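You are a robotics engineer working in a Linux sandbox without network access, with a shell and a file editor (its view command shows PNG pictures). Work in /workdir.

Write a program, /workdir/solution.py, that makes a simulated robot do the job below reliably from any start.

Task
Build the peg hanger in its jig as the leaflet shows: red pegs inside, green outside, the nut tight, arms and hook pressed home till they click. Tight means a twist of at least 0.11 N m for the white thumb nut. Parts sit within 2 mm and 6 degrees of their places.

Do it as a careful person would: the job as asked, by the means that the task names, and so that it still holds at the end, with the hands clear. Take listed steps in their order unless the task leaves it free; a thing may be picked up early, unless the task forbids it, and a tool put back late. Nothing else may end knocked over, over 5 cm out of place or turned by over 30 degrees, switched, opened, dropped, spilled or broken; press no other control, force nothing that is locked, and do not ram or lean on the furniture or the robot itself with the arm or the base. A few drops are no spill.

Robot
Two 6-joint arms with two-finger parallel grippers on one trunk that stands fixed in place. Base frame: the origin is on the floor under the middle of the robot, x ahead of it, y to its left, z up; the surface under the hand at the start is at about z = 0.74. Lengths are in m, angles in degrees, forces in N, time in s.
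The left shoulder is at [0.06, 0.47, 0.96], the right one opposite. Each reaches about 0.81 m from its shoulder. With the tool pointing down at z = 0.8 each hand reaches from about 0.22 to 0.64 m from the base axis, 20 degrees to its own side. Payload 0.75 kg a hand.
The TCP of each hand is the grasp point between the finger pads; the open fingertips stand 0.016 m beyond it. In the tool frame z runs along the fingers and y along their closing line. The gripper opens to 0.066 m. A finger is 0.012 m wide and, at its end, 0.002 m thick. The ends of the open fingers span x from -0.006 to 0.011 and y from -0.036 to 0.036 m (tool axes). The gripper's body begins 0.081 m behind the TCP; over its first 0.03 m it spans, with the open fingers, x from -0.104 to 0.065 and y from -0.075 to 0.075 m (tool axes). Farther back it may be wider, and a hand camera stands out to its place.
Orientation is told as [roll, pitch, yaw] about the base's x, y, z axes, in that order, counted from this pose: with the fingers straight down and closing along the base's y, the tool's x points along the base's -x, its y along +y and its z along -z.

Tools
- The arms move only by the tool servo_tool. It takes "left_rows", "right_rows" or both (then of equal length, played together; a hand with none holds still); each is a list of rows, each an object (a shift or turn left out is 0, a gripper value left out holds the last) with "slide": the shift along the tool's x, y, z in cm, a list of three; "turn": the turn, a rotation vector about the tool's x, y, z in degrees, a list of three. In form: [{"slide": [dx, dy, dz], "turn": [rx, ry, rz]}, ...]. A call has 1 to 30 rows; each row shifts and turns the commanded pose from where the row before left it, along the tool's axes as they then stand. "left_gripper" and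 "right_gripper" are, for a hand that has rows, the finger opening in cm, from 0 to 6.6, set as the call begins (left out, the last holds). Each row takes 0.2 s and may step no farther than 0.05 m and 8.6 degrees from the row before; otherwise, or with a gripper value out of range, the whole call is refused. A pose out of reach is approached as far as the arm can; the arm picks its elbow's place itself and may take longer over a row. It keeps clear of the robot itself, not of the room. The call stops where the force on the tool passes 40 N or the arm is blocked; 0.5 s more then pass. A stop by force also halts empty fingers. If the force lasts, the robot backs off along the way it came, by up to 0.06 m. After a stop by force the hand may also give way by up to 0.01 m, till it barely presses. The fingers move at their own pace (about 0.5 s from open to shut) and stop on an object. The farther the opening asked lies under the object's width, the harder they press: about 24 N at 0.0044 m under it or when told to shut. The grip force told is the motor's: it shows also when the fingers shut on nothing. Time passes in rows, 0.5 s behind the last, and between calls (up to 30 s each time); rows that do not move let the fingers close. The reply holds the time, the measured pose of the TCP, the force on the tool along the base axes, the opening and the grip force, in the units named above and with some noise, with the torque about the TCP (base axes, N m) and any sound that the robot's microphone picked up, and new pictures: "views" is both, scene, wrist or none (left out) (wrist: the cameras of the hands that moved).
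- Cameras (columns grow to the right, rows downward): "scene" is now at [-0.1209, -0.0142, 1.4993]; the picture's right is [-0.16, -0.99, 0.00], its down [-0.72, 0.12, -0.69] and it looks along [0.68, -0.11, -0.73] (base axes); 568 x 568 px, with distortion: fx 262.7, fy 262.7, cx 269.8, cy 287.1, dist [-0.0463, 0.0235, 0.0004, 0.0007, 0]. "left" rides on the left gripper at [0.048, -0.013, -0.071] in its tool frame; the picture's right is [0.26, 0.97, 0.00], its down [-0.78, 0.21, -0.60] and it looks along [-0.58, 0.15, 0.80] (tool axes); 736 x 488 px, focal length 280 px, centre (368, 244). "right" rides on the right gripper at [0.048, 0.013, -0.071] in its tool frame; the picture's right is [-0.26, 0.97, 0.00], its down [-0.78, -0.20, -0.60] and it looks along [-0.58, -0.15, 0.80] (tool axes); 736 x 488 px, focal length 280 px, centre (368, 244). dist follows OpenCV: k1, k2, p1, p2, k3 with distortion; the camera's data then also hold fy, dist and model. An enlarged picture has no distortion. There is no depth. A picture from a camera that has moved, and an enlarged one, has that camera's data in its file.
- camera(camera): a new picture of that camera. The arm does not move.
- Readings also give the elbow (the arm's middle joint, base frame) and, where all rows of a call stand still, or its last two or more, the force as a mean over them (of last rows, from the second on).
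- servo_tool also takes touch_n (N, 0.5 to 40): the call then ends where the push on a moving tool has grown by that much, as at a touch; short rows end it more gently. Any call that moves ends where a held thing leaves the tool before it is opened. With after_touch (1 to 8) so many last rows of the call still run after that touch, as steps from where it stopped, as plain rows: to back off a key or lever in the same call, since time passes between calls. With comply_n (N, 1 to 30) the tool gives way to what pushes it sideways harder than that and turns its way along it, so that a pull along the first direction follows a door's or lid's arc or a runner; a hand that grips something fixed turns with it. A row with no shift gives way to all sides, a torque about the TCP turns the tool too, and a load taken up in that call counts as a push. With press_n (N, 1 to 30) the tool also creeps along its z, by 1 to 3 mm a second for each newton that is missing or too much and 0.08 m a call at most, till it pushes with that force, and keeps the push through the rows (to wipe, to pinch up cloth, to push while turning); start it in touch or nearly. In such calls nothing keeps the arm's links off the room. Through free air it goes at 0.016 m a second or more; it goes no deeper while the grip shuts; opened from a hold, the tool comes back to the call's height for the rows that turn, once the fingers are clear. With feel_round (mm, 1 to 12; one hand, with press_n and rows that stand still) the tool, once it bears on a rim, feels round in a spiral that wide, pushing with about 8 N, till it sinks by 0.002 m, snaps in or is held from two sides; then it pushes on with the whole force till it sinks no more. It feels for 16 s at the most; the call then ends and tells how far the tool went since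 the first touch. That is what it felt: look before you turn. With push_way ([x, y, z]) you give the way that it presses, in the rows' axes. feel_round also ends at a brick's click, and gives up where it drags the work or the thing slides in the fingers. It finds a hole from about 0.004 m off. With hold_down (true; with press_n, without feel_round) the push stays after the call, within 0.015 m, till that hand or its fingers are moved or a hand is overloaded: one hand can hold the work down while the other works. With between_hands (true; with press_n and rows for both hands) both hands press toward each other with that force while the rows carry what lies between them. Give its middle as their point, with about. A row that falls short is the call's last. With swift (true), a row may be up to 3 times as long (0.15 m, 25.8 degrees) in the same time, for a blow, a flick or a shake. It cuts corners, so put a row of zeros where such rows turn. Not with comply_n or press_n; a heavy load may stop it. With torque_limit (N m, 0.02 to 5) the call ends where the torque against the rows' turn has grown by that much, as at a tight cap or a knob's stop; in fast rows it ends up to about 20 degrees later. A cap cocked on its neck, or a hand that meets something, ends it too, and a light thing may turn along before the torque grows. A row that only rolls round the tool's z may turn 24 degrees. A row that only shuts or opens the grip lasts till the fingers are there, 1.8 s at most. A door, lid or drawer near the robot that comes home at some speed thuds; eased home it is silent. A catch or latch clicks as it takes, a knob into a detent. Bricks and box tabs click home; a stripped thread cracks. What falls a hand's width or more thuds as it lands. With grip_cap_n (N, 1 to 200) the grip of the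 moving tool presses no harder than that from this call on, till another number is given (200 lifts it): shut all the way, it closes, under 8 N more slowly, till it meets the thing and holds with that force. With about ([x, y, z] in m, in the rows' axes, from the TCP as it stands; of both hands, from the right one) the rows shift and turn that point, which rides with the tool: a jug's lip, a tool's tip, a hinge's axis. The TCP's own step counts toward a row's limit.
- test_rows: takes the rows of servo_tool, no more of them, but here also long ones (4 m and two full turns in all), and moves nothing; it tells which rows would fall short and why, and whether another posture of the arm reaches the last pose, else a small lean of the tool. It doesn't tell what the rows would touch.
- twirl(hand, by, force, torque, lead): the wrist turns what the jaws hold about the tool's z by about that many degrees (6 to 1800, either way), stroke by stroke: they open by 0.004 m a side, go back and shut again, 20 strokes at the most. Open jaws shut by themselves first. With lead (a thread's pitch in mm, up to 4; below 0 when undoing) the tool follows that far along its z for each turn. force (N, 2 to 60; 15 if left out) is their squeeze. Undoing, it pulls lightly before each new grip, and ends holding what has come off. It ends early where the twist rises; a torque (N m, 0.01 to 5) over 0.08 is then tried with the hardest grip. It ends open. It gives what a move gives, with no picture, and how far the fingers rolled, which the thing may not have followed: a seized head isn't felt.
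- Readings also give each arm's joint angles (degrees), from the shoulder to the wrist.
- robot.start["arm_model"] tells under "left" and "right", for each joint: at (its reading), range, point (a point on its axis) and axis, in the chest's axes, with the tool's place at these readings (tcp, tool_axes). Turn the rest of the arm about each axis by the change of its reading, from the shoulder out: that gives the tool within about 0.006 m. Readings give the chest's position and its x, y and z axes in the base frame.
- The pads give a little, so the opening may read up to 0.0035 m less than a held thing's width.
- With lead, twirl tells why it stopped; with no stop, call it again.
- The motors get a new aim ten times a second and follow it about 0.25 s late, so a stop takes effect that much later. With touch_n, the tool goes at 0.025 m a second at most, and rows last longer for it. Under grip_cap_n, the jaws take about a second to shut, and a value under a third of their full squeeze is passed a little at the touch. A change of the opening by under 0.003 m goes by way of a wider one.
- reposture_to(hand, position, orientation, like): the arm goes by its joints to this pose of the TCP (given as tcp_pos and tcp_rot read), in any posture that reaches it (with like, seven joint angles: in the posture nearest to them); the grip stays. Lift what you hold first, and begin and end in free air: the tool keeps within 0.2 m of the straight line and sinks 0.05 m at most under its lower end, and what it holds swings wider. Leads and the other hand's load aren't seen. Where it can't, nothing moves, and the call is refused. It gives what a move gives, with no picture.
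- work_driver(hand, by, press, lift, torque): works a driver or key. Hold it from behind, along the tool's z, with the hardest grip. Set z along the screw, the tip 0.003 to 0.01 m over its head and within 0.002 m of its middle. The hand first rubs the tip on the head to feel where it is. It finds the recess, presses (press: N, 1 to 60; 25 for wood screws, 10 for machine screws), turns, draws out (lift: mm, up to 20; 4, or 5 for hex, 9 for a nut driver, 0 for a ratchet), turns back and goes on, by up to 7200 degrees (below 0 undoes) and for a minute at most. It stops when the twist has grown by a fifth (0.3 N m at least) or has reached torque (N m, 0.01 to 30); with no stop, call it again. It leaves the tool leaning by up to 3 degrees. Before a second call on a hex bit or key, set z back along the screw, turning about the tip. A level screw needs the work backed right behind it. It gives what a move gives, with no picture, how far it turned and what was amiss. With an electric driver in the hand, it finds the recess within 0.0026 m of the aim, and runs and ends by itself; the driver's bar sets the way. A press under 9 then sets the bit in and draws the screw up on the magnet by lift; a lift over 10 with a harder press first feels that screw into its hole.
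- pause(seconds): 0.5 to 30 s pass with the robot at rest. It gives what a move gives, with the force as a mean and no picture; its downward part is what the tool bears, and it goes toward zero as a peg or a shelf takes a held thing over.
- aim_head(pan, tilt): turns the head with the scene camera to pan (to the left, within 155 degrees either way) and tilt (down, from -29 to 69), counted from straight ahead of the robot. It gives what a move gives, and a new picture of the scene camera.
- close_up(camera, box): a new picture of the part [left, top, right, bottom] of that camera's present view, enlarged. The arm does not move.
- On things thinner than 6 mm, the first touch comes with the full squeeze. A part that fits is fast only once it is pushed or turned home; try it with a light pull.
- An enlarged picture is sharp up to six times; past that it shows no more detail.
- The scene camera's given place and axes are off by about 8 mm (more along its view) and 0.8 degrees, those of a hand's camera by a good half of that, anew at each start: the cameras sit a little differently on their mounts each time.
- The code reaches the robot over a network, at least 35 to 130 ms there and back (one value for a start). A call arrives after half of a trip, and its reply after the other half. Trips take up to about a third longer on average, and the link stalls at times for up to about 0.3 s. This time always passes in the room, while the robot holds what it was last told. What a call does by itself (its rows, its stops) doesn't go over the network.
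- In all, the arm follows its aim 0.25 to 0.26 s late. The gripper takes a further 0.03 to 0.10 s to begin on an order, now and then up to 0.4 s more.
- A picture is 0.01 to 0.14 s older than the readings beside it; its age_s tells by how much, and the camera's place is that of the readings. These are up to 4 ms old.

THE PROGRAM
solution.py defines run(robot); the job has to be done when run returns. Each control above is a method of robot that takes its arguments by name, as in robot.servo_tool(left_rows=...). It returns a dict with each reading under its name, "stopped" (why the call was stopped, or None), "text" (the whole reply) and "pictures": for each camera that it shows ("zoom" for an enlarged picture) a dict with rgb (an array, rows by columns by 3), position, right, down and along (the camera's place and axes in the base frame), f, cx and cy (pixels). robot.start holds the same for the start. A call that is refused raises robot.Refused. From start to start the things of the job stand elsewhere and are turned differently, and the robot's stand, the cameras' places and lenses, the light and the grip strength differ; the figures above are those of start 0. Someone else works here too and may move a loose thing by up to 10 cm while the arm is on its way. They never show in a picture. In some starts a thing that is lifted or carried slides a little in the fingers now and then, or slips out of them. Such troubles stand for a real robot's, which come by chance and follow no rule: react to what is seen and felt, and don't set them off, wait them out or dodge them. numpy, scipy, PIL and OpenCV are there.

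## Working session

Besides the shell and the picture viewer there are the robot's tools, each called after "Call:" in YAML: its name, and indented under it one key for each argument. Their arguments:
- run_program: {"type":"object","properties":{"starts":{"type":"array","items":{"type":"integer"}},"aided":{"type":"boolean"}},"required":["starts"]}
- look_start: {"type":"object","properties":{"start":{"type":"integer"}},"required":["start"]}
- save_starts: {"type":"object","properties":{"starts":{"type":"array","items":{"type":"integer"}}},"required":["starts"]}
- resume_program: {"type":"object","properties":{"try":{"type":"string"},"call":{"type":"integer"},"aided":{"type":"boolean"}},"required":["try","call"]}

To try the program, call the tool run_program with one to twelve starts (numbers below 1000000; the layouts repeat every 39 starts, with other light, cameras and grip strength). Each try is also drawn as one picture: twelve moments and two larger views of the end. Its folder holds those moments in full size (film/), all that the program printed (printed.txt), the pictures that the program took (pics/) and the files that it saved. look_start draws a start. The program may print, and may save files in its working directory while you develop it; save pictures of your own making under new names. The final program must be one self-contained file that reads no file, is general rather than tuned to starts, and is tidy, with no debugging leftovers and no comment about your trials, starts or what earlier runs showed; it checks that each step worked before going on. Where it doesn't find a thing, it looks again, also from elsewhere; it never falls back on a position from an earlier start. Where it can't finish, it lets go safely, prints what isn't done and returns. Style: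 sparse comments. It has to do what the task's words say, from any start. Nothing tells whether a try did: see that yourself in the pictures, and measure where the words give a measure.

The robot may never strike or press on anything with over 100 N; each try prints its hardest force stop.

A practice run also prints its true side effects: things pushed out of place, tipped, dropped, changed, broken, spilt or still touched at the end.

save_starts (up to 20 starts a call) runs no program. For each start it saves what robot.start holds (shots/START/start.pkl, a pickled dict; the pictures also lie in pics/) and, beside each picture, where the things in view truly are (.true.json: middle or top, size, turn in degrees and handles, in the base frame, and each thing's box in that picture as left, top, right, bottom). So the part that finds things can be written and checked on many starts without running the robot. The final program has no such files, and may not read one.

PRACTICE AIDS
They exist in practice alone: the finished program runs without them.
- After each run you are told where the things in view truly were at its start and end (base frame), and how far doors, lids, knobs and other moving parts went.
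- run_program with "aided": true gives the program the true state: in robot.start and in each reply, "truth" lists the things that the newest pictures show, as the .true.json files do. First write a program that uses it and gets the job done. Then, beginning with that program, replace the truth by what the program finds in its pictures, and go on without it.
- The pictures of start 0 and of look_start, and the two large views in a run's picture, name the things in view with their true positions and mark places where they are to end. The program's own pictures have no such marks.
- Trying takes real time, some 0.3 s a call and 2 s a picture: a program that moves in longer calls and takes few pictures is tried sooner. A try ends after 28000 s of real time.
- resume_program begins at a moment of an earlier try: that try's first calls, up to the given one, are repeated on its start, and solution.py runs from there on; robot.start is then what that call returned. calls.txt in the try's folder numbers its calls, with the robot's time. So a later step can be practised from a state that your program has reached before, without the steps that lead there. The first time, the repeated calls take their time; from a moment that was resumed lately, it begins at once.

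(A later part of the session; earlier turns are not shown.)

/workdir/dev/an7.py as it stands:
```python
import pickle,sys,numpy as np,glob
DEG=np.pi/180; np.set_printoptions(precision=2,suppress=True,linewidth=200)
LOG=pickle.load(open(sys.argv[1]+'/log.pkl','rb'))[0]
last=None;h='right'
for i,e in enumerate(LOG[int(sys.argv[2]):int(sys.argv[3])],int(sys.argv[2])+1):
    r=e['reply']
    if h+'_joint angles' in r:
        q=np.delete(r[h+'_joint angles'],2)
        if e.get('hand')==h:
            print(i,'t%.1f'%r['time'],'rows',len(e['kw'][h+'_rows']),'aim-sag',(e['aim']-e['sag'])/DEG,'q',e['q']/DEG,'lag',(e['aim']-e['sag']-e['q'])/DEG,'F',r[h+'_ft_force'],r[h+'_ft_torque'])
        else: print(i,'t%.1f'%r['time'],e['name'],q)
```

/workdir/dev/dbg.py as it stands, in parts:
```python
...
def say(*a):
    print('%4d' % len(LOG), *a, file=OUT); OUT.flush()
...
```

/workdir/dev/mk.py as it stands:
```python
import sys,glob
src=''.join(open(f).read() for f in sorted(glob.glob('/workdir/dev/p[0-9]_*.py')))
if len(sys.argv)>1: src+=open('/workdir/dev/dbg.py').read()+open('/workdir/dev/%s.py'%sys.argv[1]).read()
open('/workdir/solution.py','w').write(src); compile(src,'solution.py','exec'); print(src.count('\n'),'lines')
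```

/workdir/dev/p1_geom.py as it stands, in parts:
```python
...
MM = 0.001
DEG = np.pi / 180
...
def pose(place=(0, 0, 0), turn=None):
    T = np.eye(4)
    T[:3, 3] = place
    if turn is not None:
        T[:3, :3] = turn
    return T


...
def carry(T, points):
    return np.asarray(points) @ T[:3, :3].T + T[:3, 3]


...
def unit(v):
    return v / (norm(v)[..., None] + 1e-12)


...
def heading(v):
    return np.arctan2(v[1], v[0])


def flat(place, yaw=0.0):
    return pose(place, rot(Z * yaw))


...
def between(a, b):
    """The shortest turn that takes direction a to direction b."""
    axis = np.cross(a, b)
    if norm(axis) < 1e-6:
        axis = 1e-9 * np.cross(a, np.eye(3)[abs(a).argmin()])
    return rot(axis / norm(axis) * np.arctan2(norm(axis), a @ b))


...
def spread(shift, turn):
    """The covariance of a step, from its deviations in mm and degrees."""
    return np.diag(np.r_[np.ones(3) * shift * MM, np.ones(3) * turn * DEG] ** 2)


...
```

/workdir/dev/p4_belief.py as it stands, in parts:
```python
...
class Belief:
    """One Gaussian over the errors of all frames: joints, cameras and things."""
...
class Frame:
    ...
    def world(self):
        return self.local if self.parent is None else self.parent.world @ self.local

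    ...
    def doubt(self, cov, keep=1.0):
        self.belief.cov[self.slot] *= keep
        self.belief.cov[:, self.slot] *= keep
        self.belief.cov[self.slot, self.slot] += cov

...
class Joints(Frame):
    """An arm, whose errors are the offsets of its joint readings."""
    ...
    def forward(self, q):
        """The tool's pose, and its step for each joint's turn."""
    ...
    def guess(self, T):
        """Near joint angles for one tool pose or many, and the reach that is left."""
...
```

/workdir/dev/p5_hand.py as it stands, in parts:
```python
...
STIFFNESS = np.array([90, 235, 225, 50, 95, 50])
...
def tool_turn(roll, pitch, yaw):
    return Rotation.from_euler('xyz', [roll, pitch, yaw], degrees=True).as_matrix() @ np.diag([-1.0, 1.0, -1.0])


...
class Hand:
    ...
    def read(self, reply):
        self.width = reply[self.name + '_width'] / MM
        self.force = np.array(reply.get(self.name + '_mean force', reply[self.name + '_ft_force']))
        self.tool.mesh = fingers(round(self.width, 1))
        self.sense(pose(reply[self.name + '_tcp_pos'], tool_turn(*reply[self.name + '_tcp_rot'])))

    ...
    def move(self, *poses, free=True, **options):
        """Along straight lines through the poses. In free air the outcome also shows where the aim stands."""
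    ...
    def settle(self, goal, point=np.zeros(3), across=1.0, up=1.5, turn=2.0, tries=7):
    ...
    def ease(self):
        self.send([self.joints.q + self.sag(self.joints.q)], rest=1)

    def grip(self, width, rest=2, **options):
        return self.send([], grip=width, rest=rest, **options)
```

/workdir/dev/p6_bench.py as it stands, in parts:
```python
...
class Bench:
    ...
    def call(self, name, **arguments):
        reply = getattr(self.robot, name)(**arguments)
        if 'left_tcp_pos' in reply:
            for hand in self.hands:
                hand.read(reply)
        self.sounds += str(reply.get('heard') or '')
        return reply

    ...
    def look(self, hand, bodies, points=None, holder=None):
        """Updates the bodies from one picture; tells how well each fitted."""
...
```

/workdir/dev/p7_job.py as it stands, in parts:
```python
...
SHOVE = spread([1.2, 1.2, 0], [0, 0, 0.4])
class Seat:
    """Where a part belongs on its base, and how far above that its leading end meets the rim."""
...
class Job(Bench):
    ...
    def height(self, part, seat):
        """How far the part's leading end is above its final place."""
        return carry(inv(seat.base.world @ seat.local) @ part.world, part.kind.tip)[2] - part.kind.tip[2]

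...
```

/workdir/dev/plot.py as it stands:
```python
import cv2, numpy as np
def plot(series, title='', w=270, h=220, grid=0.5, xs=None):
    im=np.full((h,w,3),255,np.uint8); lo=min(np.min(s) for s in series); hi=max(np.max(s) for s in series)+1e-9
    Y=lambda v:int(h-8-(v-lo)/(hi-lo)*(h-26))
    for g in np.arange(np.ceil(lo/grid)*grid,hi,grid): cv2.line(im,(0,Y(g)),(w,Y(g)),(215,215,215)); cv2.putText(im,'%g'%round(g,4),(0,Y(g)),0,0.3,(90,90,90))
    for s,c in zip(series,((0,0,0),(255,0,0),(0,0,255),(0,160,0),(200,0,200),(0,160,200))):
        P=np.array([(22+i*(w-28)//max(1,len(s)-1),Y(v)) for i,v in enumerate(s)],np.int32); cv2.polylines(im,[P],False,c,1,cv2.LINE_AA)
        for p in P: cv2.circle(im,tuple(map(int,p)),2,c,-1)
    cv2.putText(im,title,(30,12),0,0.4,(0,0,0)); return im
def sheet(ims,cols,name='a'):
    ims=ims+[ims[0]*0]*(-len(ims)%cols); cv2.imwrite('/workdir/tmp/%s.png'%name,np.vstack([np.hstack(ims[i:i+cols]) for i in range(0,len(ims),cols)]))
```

```bash
cd /workdir; grep -v ' est ' runs/011_start0/trace.txt | grep -E 'HUB|REL|push|grip|!!|CKPT' | sed 's/  */ /g' | cut -c1-140
```

```text
 1 REL thumb nut tip [ 0.9 0.2 12.1] turn [-0.4 -0.4 -0. ]
 3 right grip at [ 555.6 -147.5 883.3] w 42.1 F [5. 3.3 0. ] Tz -0.04 
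 6 HUB [ 554.3 -148.4 831. ] 0.4430352792269758
 6 REL thumb nut tip [-0.1 0. 12.1] turn [ 0.7 0.1 -75.2]
 10 right grip at [ 553. -147.3 885.1] w 28.1 F [5.8 3.3 0.8] Tz -0.04 
 12 right push at [ 553. -148.5 880.8] err [-0.6 0.3 -0.7] mm [-0.2 -0.1 0.4] deg w 26.6 F [-3.4 -1.4 2.8] Tz -0.07 
 12 grip force 11.8
 14 right grip at [ 553.4 -148.1 881.1] w 41.4 F [-0.4 -0.1 0.3] Tz 0.03 
 18 HUB [ 553.9 -148.4 831. ] 0.4086688730356061
 18 REL thumb nut tip [-0.1 0. 10.6] turn [ 0.6 0.4 -75.2]
 24 right grip at [ 555.2 -148.8 883.5] w 27.4 F [-0.9 -0.7 2.3] Tz 0.02 
 26 right push at [ 552.2 -146.9 880.4] err [-0.9 1.9 0.4] mm [-0.2 -0.3 0.5] deg w 26.6 F [-5.7 -3.1 -0.2] Tz -0.08 
 26 grip force 11.9
 28 right grip at [ 552.5 -147.4 882.4] w 42.5 F [-2.8 -1.5 -1.4] Tz -0.06 
 32 HUB [ 553.4 -148.9 830.9] 0.45388877625866153
 32 REL thumb nut tip [-0. 0.1 9.1] turn [ 0.7 0.4 -75.2]
 34 right grip at [ 552. -149.2 878.4] w 28.1 F [1.4 0.8 0.2] Tz 0.04 
 36 right push at [ 551.5 -149.9 877.2] err [-1.2 -0.7 -1.3] mm [-0.5 0.5 0.1] deg w 26.6 F [-8.5 -3.5 -0.2] Tz -0.07 
 36 grip force 11.3
 38 right grip at [ 552.4 -150.4 878.9] w 42.5 F [ 4.2 2.8 -0.1] Tz -0.06 
 42 HUB [ 553.6 -149. 830.9] 0.7293594486862978
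 42 REL thumb nut tip [0. 0. 7.6] turn [ 0.9 0.7 -75.2]
 50 right grip at [ 553.1 -148.8 877.4] w 27.4 F [1.2 1.1 0.4] Tz 0.06 
 52 right push at [ 553.6 -148.1 875.8] err [ 0.5 1.1 -1.2] mm [-0.1 0.2 0.2] deg w 26.6 F [-1.8 -1. 1.3] Tz -0.09 
 52 grip force 10.9
 54 right grip at [ 555.2 -147.8 881.7] w 41.4 F [-4.1 -2.4 -1.2] Tz -0.03 
 58 HUB [ 553.8 -149. 830.9] 0.5141603753909815
 58 REL thumb nut tip [0.1 0.1 6. ] turn [ 1.2 0.7 -75.2]
 63 right grip at [ 552.6 -149.1 876.6] w 28.1 F [ 4.2 2.6 -0.3] Tz -0.04 
 65 right push at [ 552.7 -148.7 874. ] err [-0.5 0.5 -1.4] mm [-0.4 0.5 0.2] deg w 26.6 F [-8.5 -4.5 -0.5] Tz -0.07 
 65 grip force 10.6
 67 right grip at [ 554.3 -149.8 878.7] w 41.4 F [-4.8 -2.9 -1.4] Tz 0.03 
 71 HUB [ 554.1 -148.8 830.9] 0.46411932942925593
 71 REL thumb nut tip [0.1 0.1 4.5] turn [ 1.4 0.6 -75.2]
 77 right grip at [ 553. -149.5 874.5] w 27.7 F [ 1.7 0.9 -0.2] Tz -0.02 
 79 right push at [ 553. -147.4 870.4] err [-0.5 1.6 -3.4] mm [0.1 0.3 0. ] deg w 26.6 F [8.9 6.8 6.4] Tz -0.03 
 79 grip force 11.0
 81 right grip at [ 552.9 -147.4 873.9] w 41.4 F [-6.6 -4.2 -0.2] Tz 0.04 
 85 HUB [ 553.5 -149.2 830.9] 0.451436959463315
 85 REL thumb nut tip [0. 0.1 3. ] turn [ 1.5 0.8 -75.2]
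 93 right grip at [ 552.3 -148.6 874.5] w 28.1 F [1.7 0.8 0.1] Tz 0.09 
 95 right push at [ 553. -148.1 869.8] err [ 0.1 1.3 -2.5] mm [-0.1 0.2 0.1] deg w 26.6 F [8. 6.2 7. ] Tz -0.04 
 95 grip force 12.1
 97 right grip at [ 554.2 -148.9 875.3] w 42.5 F [-6.5 -3.6 -0.9] Tz -0.03 
 101 HUB [ 554. -148.9 830.9] 0.30714130955235813
 101 REL thumb nut tip [0. 0.1 1.6] turn [ 1.4 1. -75.2]
 106 right grip at [ 554.7 -148.9 873.8] w 27.4 F [1.4 0.6 0.4] Tz 0.01 
 108 right push at [ 553.9 -146.5 870.3] err [ 0.6 2.6 -0.6] mm [0.2 0. 0.4] deg w 26.6 F [4.1 3.3 4. ] Tz -0.08 
 108 grip force 10.7
 110 right grip at [ 555.8 -146.8 874.2] w 41.4 F [-0. 0.6 -0.1] Tz -0.01 
 114 HUB [ 554.1 -148.6 830.9] 0.054295623045386716
 114 REL thumb nut tip [-0. 0.2 0.2] turn [ 1.5 1.2 -75.2]
 114 CKPT nearly
 116 right grip at [ 553.7 -149.4 869.7] w 27.7 F [ 0.5 0.2 -0.1] Tz 0.01 
 117 right push at [ 554.6 -149.5 869.5] err [ 1.2 -0.6 -1.5] mm [0.2 0.2 0. ] deg w 27.7 F [1.9 2.6 5.4] Tz -0.03 
 118 right push at [ 555. -150. 869.4] err [ 1.6 -1.1 -1.6] mm [-0.1 0.1 0.3] deg w 26.6 F [-6.9 -4.2 2.1] Tz -0.15 
 119 right push at [ 556.5 -151.2 868.4] err [ 3.1 -2.4 -2.7] mm [-0.3 -0. 0.2] deg w 27.4 F [-0.4 0.6 4.5] Tz -0.22 
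 120 right push at [ 557.2 -156.7 868.2] err [ 3.8 -7.8 -2.8] mm [-0.8 0.4 -0.2] deg w 24.5 F [-7.1 -5.2 2.7] Tz -0.11 
 121 right push at [ 559. -160.9 867. ] err [ 5.5 -12. -4.1] mm [-1. 0.6 -1.1] deg w 13.0 F [-0.9 -3.8 5.1] Tz -0.07 
 122 !! servo_tool ['stopped in row 3 (right hand): the held thing left the tool; the commanded pose is now the measured one'] stopped in ro
 122 right push at [ 558.3 -161. 866.8] err [ 4.9 -12.1 -4.3] mm [-1.4 0.6 11.5] deg w 0.0 F [-1.7 -0.8 -0.2] Tz 0.03 
 123 right push at [ 558.1 -162. 866.5] err [ 4.7 -13.1 -4.6] mm [-1. 0.8 -0.3] deg w 0.0 F [ 3.1 -2.2 9.4] Tz -0.15 
 124 right push at [ 556.7 -160.8 866.4] err [ 3.3 -11.9 -4.7] mm [-1. 0.9 -0.3] deg w 0.0 F [-4.9 -5.4 7.2] Tz -0.12 
 125 right push at [ 555.7 -159.8 866.5] err [ 2.2 -10.9 -4.6] mm [-0.8 1.1 -0.4] deg w 0.0 F [-4.1 -5.2 6.6] Tz -0.08 
 126 right push at [ 556.1 -159.1 866.4] err [ 2.6 -10.2 -4.7] mm [-0.6 0.8 -0.4] deg w 0.0 F [-4.7 -5.2 3.1] Tz -0.07 
 127 right push at [ 556.2 -158.8 866.4] err [ 2.7 -9.9 -4.7] mm [-0.8 0.8 -0.5] deg w 0.0 F [-8.9 -7.6 3.7] Tz -0.09 
 128 right push at [ 555.3 -158.5 866.1] err [ 1.9 -9.6 -5. ] mm [-0.7 1. 0.1] deg w 0.0 F [ 0.2 -1.3 8.9] Tz -0.19 
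 129 right push at [ 553.6 -157.3 866.3] err [ 0.2 -8.4 -4.8] mm [-0.7 0.9 -0.2] deg w 0.0 F [-1.5 -2.5 7.6] Tz -0.15 
 130 right push at [ 551.9 -155. 866.5] err [-1.5 -6.2 -4.6] mm [-0.7 1.1 0.1] deg w 0.0 F [-4.2 -4.2 6.8] Tz -0.12 
 131 right push at [ 551.4 -152.6 866.6] err [-2. -3.8 -4.5] mm [-0.6 1.1 0.1] deg w 0.0 F [-1.9 -0.8 7.5] Tz -0.09 
 133 right grip at [ 550. -150.2 870.2] w 42.1 F [-3.2 -1.8 0.3] Tz -0.06 
 137 HUB [ 554.1 -148.6 830.9] 0.054295623045386716
 137 REL thumb nut tip [-0. 0.2 0.2] turn [ 1.5 1.2 -75.2]
```

```bash
cd /workdir/dev; sed -n '1p;$p' ../runs/011_start0/calls.txt; wc -l ../runs/011_start0/calls.txt; cat > e7.py <<'E'
CKPT = '/workdir/runs/011_start0/nearly.ckpt'
def spindle(j, hand, roll, off=0.003):
    tips = carry(j.nut.world, Z * 0.004); up = j.hub.world[:3, 2]
    out = unit((tips - hand.joints.shoulder) * [1, 1, 0])
    for lean in np.arange(0, 9, 0.5) * DEG:
        z = unit(out * np.tan(lean) - up)
        T = pose(tips - 0.016 * z, between(-Z, z) @ tool_turn(0, 0, 0))
        q, spare = hand.joints.guess(T)
        if spare > 0.017: break
    return T @ flat((0, 0, 0), roll - q[5] + hand.joints.offsets[5]) @ pose(-X * off)
def main(j):
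    hand = j.hands[1]; part = j.nut
    seat = Seat(j.hub, (0, 0, 20), 0, 14)
    def see():
        j.jig.doubt(SHOVE * 0.3); part.doubt(spread([0.1, 0.1, 0.8], [0.3, 0.3, 0]))
        for eye in j.hands[::-1]: j.look(eye, [j.disc, part, *j.arms], points=carry(j.hub.world, [(x, y, z) for x in (-0.04, 0.04) for y in (-0.04, 0.04) for z in (0.01, 0.05)]), holder=j.hub)
        say('HUB', j.hub.place / MM, heading(j.hub.world[:3, 0]) / DEG); return j.height(part, seat)
    def twist(n=4): return np.mean([np.array(j.call('pause', seconds=0.5)['right_ft_torque']) @ hand.tool.world[:3, 2] for _ in range(n)])
    hand.move(spindle(j, hand, -140 * DEG))
    hand.settle(spindle(j, hand, -140 * DEG), Z * 0.014, across=1.0, up=1.0)
    hand.grip(0, 3, grip_cap_n=200)
    for r in np.arange(-140, -40, 5) * DEG:
        rep = hand.move(spindle(j, hand, r), free=False)
        t = twist(); say('TW aim %.1f q %.1f twist %.3f' % (hand.aim[5] / DEG, hand.joints.q[5] / DEG, t), hand.width, rep['right_finger_force'])
        if hand.width < 25: break
    hand.ease(); hand.grip(42, 2); see()
E
python3 mk.py e7
```

```text
1 1.1 s servo_tool
473 791.5 s close_up
473 ../runs/011_start0/calls.txt
1332 lines
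```

Call:
resume_program:
  try: "runs/011_start0"
  call: 450

```text
start 0: the program ran to its end; ended at 848 s after 93 calls; force stops 0; side effects: none; picture: runs/012_start0/film.png
truly, at the start (base frame, m): white hanger arm middle [0.619, 0.249, 0.759], turned -1.0 degrees; red hanging peg middle [0.511, -0.37, 0.792], turned -91.0 degrees; green hanging peg middle [0.591, -0.371, 0.792], turned -91.0 degrees; white hanger arm middle [0.618, 0.189, 0.759], turned -1.0 degrees; red hanging peg middle [0.511, -0.42, 0.792], turned -91.0 degrees; green hanging peg middle [0.591, -0.421, 0.792], turned -91.0 degrees; white hanger arm middle [0.617, 0.129, 0.759], turned -1.0 degrees; red hanging peg middle [0.51, -0.47, 0.792], turned -91.0 degrees; green hanging peg middle [0.59, -0.471, 0.792], turned -91.0 degrees; white hanger arm middle [0.616, 0.069, 0.759], turned -1.0 degrees; red hanging peg middle [0.51, -0.52, 0.792], turned -91.0 degrees; green hanging peg middle [0.59, -0.521, 0.792], turned -91.0 degrees; purple cover disc middle [0.501, 0.241, 0.754], turned 89.0 degrees; white thumb nut middle [0.499, 0.161, 0.755], turned 89.0 degrees; purple swivel hook middle [0.498, 0.081, 0.795], turned -91.0 degrees; orange t-shirt middle [0.611, 0.479, 0.775], its own corners (two of the hem, then the upper outer ends) [[0.583, 0.445, 0.746], [0.594, 0.503, 0.745], [0.579, 0.565, 0.745], [0.648, 0.431, 0.745]], the middle of its top edge [0.627, 0.535, 0.766], 20% lying open
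truly, at the end (base frame, m): white hanger arm middle [0.63, -0.15, 0.829], turned -1.0 degrees; red hanging peg middle [0.511, -0.37, 0.792], turned -91.0 degrees; green hanging peg middle [0.591, -0.371, 0.792], turned -91.0 degrees; white hanger arm middle [0.557, -0.075, 0.83], turned 89.0 degrees; red hanging peg middle [0.511, -0.42, 0.792], turned -91.0 degrees; green hanging peg middle [0.591, -0.421, 0.792], turned -91.0 degrees; white hanger arm middle [0.555, -0.224, 0.83], turned -91.0 degrees; red hanging peg middle [0.51, -0.47, 0.792], turned -91.0 degrees; green hanging peg middle [0.59, -0.471, 0.792], turned -91.0 degrees; white hanger arm middle [0.481, -0.148, 0.83], turned 179.0 degrees; red hanging peg middle [0.51, -0.52, 0.792], turned -91.0 degrees; green hanging peg middle [0.59, -0.521, 0.792], turned -91.0 degrees; purple cover disc middle [0.556, -0.15, 0.845], turned 148.0 degrees; white thumb nut middle [0.556, -0.149, 0.857], turned 132.0 degrees; purple swivel hook middle [0.334, -0.091, 0.786], turned -30.0 degrees; purple hanger hub middle [0.556, -0.149, 0.84], turned -91.0 degrees
```

```bash
cd /workdir; grep -v ' est ' runs/012_start0/trace.txt | grep -E 'HUB|REL|TW|grip|move|!!|CKPT' | sed 's/  */ /g' | cut -c1-140
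```

```text
 1 right move at [ 554.3 -152. 868. ] err [ 4.1 -3.3 -2.9] mm [-0.1 -0.1 -0.6] deg w 41.4 F [10. 6.6 -0.2] Tz 0.04 
 2 right move at [ 552.9 -153.4 867.9] err [ 2.7 -4.7 -3. ] mm [-0.5 0.2 -0.5] deg w 41.4 F [ 9.7 6.1 -0.8] Tz 0.04 
 3 right move at [ 552.5 -153.3 870.1] err [ 2.3 -4.6 -0.8] mm [-0.1 -0.1 -0.5] deg w 41.4 F [10.2 6.5 -0.1] Tz 0.05 
 9 right grip at [ 550.2 -148.9 869.9] w 27.7 F [ 4.6 2.5 -0.2] Tz 0.06 
 10 right move at [ 550.2 -148.8 873.3] err [ 0. -0.1 2.4] mm [-0.1 -0.2 -0.2] deg w 27.7 F [-8.4 -5. -2.7] Tz -0.03 
 14 TW aim -139.6 q -139.4 twist -0.056 27.7 23.9
 15 right move at [ 551.1 -149.3 874.6] err [ 0.8 -0.9 3.7] mm [-0.1 -0.3 -0. ] deg w 27.7 F [-1.6 -2. -0.1] Tz -0.16 
 19 TW aim -134.3 q -134.6 twist -0.085 27.7 23.5
 20 right move at [ 551.8 -149.7 871.9] err [ 1.5 -1.5 1. ] mm [-0.1 -0.4 -0.2] deg w 27.0 F [ 2. 0.3 -0.4] Tz -0.11 
 24 TW aim -129.3 q -129.5 twist -0.068 26.599999999999998 23.8
 25 right move at [ 551.5 -149.9 873.5] err [ 1.1 -2. 2.6] mm [-0.2 -0.1 -0.2] deg w 26.3 F [-9.2 -6.8 -3.6] Tz -0.20 
 29 TW aim -124.3 q -124.4 twist -0.119 26.3 24.1
 30 right move at [ 551.7 -150. 873.9] err [ 1.2 -2.3 2.9] mm [-0.2 -0.2 -0.2] deg w 26.3 F [-1. -0.4 -0.2] Tz -0.22 
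 34 TW aim -119.3 q -119.4 twist -0.142 26.3 24.1
 35 right move at [ 551.7 -149.9 873.7] err [ 1.1 -2.4 2.7] mm [-0.3 -0.2 0.2] deg w 25.9 F [-7.5 -5.3 -1. ] Tz -0.35 
 39 TW aim -114.3 q -114.6 twist -0.177 25.9 23.5
 40 right move at [ 551.7 -149.7 873.8] err [ 1. -2.5 2.8] mm [-0.4 -0.1 0.4] deg w 25.9 F [-9.1 -6.8 -1.2] Tz -0.39 
 44 TW aim -109.3 q -109.9 twist -0.263 25.9 23.9
 45 right move at [ 552. -149.5 873.8] err [ 1.1 -2.5 2.8] mm [-0.4 -0. 0.3] deg w 26.3 F [2.2 0.5 2. ] Tz -0.48 
 49 TW aim -104.3 q -104.6 twist -0.316 26.3 24.4
 50 right move at [ 551.9 -149.3 873.7] err [ 0.8 -2.5 2.7] mm [-0.5 -0.1 0.7] deg w 26.3 F [-3.8 -3.6 -0.3] Tz -0.58 
 54 TW aim -99.2 q -99.9 twist -0.387 26.3 24.6
 55 right move at [ 552.4 -149.4 873.6] err [ 1. -2.7 2.6] mm [-0.4 -0.2 0.8] deg w 26.6 F [-2.7 -2.1 0. ] Tz -0.50 
 59 TW aim -94.2 q -95.3 twist -0.383 26.599999999999998 23.7
 60 right move at [ 552.9 -149.8 873.3] err [ 1.3 -3.3 2.3] mm [-0.4 -0.1 0.6] deg w 27.0 F [-5.8 -5.3 -0.6] Tz -0.49 
 64 TW aim -89.2 q -90.2 twist -0.368 27.0 24.2
 65 right move at [ 553.4 -150.3 873.2] err [ 1.6 -3.9 2.2] mm [-0.4 -0. 0.5] deg w 27.7 F [3.9 1.1 2.1] Tz -0.45 
 69 TW aim -84.2 q -85.2 twist -0.332 27.7 24.3
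 70 right move at [ 553.6 -151. 872.8] err [ 1.6 -4.7 1.8] mm [-0.5 -0.1 0.5] deg w 28.1 F [-5.7 -5.1 -0.9] Tz -0.39 
 74 TW aim -79.2 q -80.2 twist -0.329 27.7 24.0
 75 right move at [ 554. -151.5 872.9] err [ 1.8 -5.3 1.9] mm [-0.5 -0. -0.4] deg w 25.9 F [-11.1 -7.6 -0.7] Tz -0.10 
 79 TW aim -74.3 q -74.4 twist -0.088 25.6 24.1
 80 right move at [ 554. -151.7 873.6] err [ 1.5 -5.6 2.5] mm [-0.7 0.1 -0.1] deg w 25.2 F [-11.9 -8.3 -1.5] Tz -0.30 
 84 TW aim -69.3 q -69.6 twist -0.264 25.2 23.7
 85 right move at [ 554.3 -152. 873.6] err [ 1.6 -6. 2.5] mm [-0.8 0.1 -0.2] deg w 24.8 F [-2.1 -1.8 1.1] Tz -0.30 
 89 TW aim -64.3 q -64.8 twist -0.232 24.799999999999997 24.3
 91 right grip at [ 555.5 -152.6 874. ] w 41.8 F [ 1.3 0.8 -1. ] Tz -0.06 
 93 HUB [ 554.6 -147. 830.9] -0.3647809598082657
 93 REL thumb nut tip [-0.1 -0.1 -0.5] turn [ 0.7 1.8 -0. ]
```

```bash
cd /workdir/dev; python3 an7.py ../runs/011_start0 0 82 | sed 's/  */ /g' | sed 's/aim-sag \[[^]]*\]//' | cut -c1-150 | sed -n '1,48p'
```

```text
1 t537.3 rows 7  q [ 31.25 43.17 58.5 4.82 64.65 -13.52] lag [-0.1 1.21 -0.33 0.05 0.32 -0.19] F [-1.5, 0.0, 4.5] [-0.02, 0.27, 0.06]
2 t538.2 rows 2  q [ 31.24 43.13 58.57 4.75 64.69 -13.31] lag [ 0.01 0.04 -0.07 0.07 -0.05 -0.22] F [1.8, 1.0, 0.1] [0.16, 0.0, 0.02]
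3 t539.4 rows 3  q [ 31.22 43.15 58.69 4.52 64.19 -13.25] lag [ 0.03 0.01 -0.19 0.31 0.45 -0.28] F [5.5, 3.7, -0.3] [0.01, 0.05, 0.05]
4 t544.0 rows 20  q [ 31.96 54.52 35.93 0.88 87.04 -139.73] lag [ 0.42 0.07 -0.04 0.25 -0.29 -0.76] F [-6.2, -3.6, -1.6] [0.05, -0.02, -0.02]
7 t545.7 rows 1  q [ 31.96 54.42 36.71 1.7 85.75 -140.8 ] lag [ 0.54 0.17 -0.75 0.28 0.71 -0.14] F [4.9, 3.6, -0.5] [0.0, 0.03, -0.06]
8 t546.4 rows 1  q [ 31.92 54.45 36.69 1.79 86.16 -140.72] lag [ 0.65 0.12 -1.29 0.19 0.94 0.34] F [3.3, 1.4, -1.7] [-0.03, -0.05, 0.04]
9 t547.4 rows 1  q [ 32.04 54.45 35.86 1.77 86.97 -140.18] lag [ 0.61 0.09 -1.06 0.21 0.47 0.24] F [1.7, 0.7, -1.8] [-0.02, 0.0, 0.06]
10 t549.1 rows 3  q [ 32.23 54.19 36.22 1.58 86.5 -140. ] lag [ 0.42 0.35 -1.41 0.4 0.95 0.06] F [9.4, 5.1, 1.6] [-0.14, 0.12, 0.04]
11 t555.7 servo_tool [32.4 53.8 37.7 1.1 85.6 69.5]
12 t558.3 rows 10  q [ 32.37 54.25 37.03 1.07 85.9 139.7 ] lag [-0.08 1.3 -0.31 0.1 0.46 0.31] F [-3.4, -1.4, 2.8] [0.01, -0.06, 0.07]
13 t559.2 rows 2  q [ 32.38 53.8 37.91 1.05 85.19 139.72] lag [-0.01 0.45 -0.88 0.02 0.71 -0.01] F [9.0, 6.4, 1.7] [-0.06, 0.18, 0.04]
14 t560.8 rows 2  q [ 32.4 53.65 38.14 1.02 84.82 139.74] lag [-0.03 0.6 -1.11 0.05 1.08 -0.03] F [4.9, 2.7, 1.7] [-0.05, 0.03, -0.03]
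15 t567.3 servo_tool [ 32.2 53.9 36.8 1. 86. -85.5]
16 t569.7 rows 9  q [ 32.16 53.94 36.66 1.16 86.27 -140.07] lag [ 0.09 0.34 0.02 0.09 -0.1 -0.37] F [-7.6, -4.1, -1.0] [0.07, -0.02, -0.05]
19 t571.3 rows 1  q [ 32.13 53.98 36.99 1.15 86.05 -140.1 ] lag [ 0.16 0.35 0.37 0.4 -0.3 -0.42] F [-7.2, -4.2, 0.1] [0.01, -0.06, -0.02]
20 t572.0 rows 1  q [ 32.11 53.89 37.22 1.47 85.51 -140.15] lag [ 0.21 0.47 0.39 0.36 0.03 -0.36] F [2.4, 1.3, 1.0] [-0.08, 0.02, -0.03]
21 t572.8 rows 1  q [ 32.11 54.02 37.44 1.76 85.82 -140.14] lag [ 0.24 0.35 0.36 0.09 -0.18 -0.34] F [-6.3, -4.0, -0.6] [-0.04, -0.07, -0.05]
22 t573.5 rows 1  q [ 32.13 53.75 37.68 1.63 85.7 -140.12] lag [ 0.25 0.62 -0.18 -0.02 -0.06 -0.32] F [-9.2, -5.2, -1.2] [0.07, -0.03, -0.05]
23 t574.3 rows 1  q [ 32.13 53.89 37.21 1.43 85.95 -140.1 ] lag [ 0.27 0.51 0.29 0.05 -0.54 -0.31] F [-8.0, -4.8, -0.3] [-0.03, 0.05, -0.01]
24 t576.2 rows 3  q [ 32.12 54.09 36.69 1.26 85.75 -140.12] lag [ 0.28 0.3 0.81 0.22 -0.34 -0.29] F [3.3, 2.7, 3.5] [-0.11, 0.06, -0.02]
25 t582.8 servo_tool [32.6 53.9 37.7 1.3 85.6 85.6]
26 t585.0 rows 8  q [ 32.57 54.01 37.56 0.98 85.41 139.8 ] lag [-0.23 1.42 -0.36 0.16 0.72 0.3 ] F [-5.7, -3.1, -0.2] [0.05, -0.15, 0.08]
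27 t585.9 rows 2  q [ 32.53 54.03 37.24 0.97 85.71 139.87] lag [ 0.04 -0.02 0.33 0. -0.3 -0.07] F [1.4, 0.7, -0.8] [-0.04, 0.0, 0.03]
28 t587.1 rows 2  q [ 32.51 54.19 36.83 0.99 86.1 139.85] lag [ 0.06 -0.18 0.74 -0.01 -0.69 -0.05] F [-2.3, -1.2, -1.8] [0.0, -0.06, 0.06]
29 t593.7 servo_tool [ 32.1 54. 37.3 1. 85.7 -85.3]
30 t596.0 rows 9  q [ 32.09 53.98 36.82 0.99 86.06 -139.63] lag [ 0.17 0.17 0.39 0.26 -0.26 -0.81] F [3.9, 2.7, 0.7] [0.0, 0.03, 0.0]
33 t597.8 rows 1  q [ 32.1 53.93 37.79 1.64 85.56 -140.45] lag [ 0.22 0.25 0.19 0.17 -0.06 -0.33] F [6.0, 4.2, 1.2] [-0.07, 0.0, -0.05]
34 t599.7 rows 3  q [ 32.09 53.94 37.88 1.7 85.54 -140.46] lag [ 0.22 0.24 0.1 0.1 -0.03 -0.32] F [-0.8, -0.6, -0.1] [0.0, -0.06, -0.04]
35 t606.3 servo_tool [32.3 54.3 37.6 1.3 85.8 85.2]
36 t608.5 rows 8  q [ 32.29 54.33 37.51 1.18 85.96 140. ] lag [-0.04 0.86 0.37 0.05 -0.31 0.03] F [-8.5, -3.5, -0.2] [0.13, -0.07, 0.07]
37 t609.4 rows 2  q [ 32.27 54.28 37.16 1.13 86.59 139.99] lag [ 0.01 0.04 0.36 0.05 -0.62 0. ] F [-5.2, -2.7, -1.9] [0.12, -0.12, 0.04]
38 t610.6 rows 2  q [ 32.28 54.23 37.38 0.95 86. 140.11] lag [ 0.01 0.1 0.13 0.24 -0.04 -0.11] F [8.4, 5.4, 0.3] [-0.02, 0.04, 0.06]
39 t617.1 servo_tool [ 32.2 54.9 35.1 1. 87.5 -85.6]
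40 t619.5 rows 9  q [ 32.19 54.93 35.46 1.06 87.61 -140.19] lag [ 0.06 -0.21 0.89 0.19 -1.03 -0.25] F [-5.8, -2.5, -1.1] [0.0, -0.06, -0.06]
43 t621.1 rows 1  q [ 32.14 54.96 35.32 1.09 87.44 -140.24] lag [ 0.14 -0.2 1.54 0.44 -1.05 -0.18] F [-2.4, -1.2, -0.6] [-0.04, 0.05, 0.0]
44 t621.8 rows 1  q [ 32.13 54.98 35.27 1.41 87.07 -140.17] lag [ 0.17 -0.2 2.17 0.37 -1.09 -0.05] F [2.6, 2.0, 0.9] [-0.04, 0.05, 0.06]
45 t622.6 rows 1  q [ 32.16 54.85 37.12 1.37 85.78 -140.07] lag [ 0.16 -0.05 0.92 0.39 0.12 -0.05] F [6.7, 3.8, 0.9] [-0.06, 0.03, 0.05]
46 t623.3 rows 1  q [ 32.13 54.85 36.92 1.45 86.7 -140.07] lag [ 0.19 -0.1 0.09 0.29 -0.09 -0.03] F [-3.2, -2.6, -1.9] [-0.01, -0.08, 0.03]
47 t624.4 rows 1  q [ 32.15 54.73 35.91 1.47 86.61 -139.97] lag [ 0.19 -0.01 0.28 0.21 -0.02 -0.14] F [0.7, -0.7, -1.0] [-0.02, -0.01, 0.03]
48 t625.1 rows 1  q [ 32.12 54.82 35.76 1.31 86.95 -139.98] lag [ 0.23 -0.07 0.88 0.28 -0.41 -0.23] F [-2.5, -2.3, -0.7] [0.04, 0.0, -0.03]
49 t625.9 rows 1  q [ 32.14 54.92 36.18 1.24 86.36 -139.97] lag [ 0.24 -0.15 0.91 0.44 -0.04 -0.36] F [5.0, 2.3, -0.2] [0.02, 0.03, 0.0]
50 t627.8 rows 3  q [ 32.11 54.76 36.53 1.59 86.27 -140.01] lag [ 0.26 0.01 0.56 0.08 0.05 -0.32] F [4.8, 3.0, 1.2] [-0.06, 0.08, -0.06]
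51 t634.5 servo_tool [32.3 55.8 34.9 1.4 87.5 85.4]
52 t636.7 rows 8  q [ 32.27 55.75 35. 1.34 87.18 139.9 ] lag [-0.05 0.23 1.67 -0.06 -0.63 0.11] F [-1.8, -1.0, 1.3] [0.12, -0.11, 0.09]
53 t637.6 rows 2  q [ 32.26 56. 33.42 1.35 88.66 140.01] lag [ 0.02 -0.24 1.58 -0.01 -1.48 -0.11] F [-9.3, -5.1, -3.4] [0.02, 0.12, 0.01]
54 t638.8 rows 2  q [ 32.27 56.02 33.36 1.17 88.28 140.03] lag [ 0. -0.27 1.65 0.17 -1.1 -0.14] F [-5.4, -3.3, -1.1] [0.05, 0.01, 0.03]
55 t645.4 servo_tool [ 32. 55.2 34.9 1. 87.2 -85.4]
56 t647.8 rows 9  q [ 31.96 55.23 34.71 1.26 87.38 -140.03] lag [ 0.27 -0.42 1.77 -0. -0.99 -0.4 ] F [3.4, 2.2, 0.5] [-0.08, 0.02, -0.07]
```

```bash
cd /workdir/dev; cat > an9.py <<'E'
import pickle,sys,glob,os
os.chdir('/workdir/tmp')
for f in sorted(glob.glob('/workdir/dev/p[1-5]_*.py')): exec(open(f).read())
exec(open('/workdir/dev/plot.py').read())
LOG,_,start=pickle.load(open(sys.argv[1]+'/log.pkl','rb')); h='right'
Jn=Joints(Belief(),start['arm_model'][h],start['chest position']); R=[]
for i,e in enumerate(LOG[int(sys.argv[2]):int(sys.argv[3])]):
    if e.get('hand')==h:
        r=e['reply']; W=np.r_[r[h+'_ft_force'],r[h+'_ft_torque']]; J=Jn.forward(e['q'])[1]
        R.append(np.r_[(e['aim']-e['sag']-e['q'])/DEG,-J.T@W/STIFFNESS/DEG])
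R=np.array(R)
sheet([plot([R[:,j],R[:,6+j],R[:,j]-R[:,6+j]-3],'j%d believed(k) tau/K(b) diff-3(r)'%(j+1),w=1000,h=190,grid=1) for j in range(5)],1)
E
python3 an9.py /workdir/runs/011_start0 0 115
```

```text
(no output)
```

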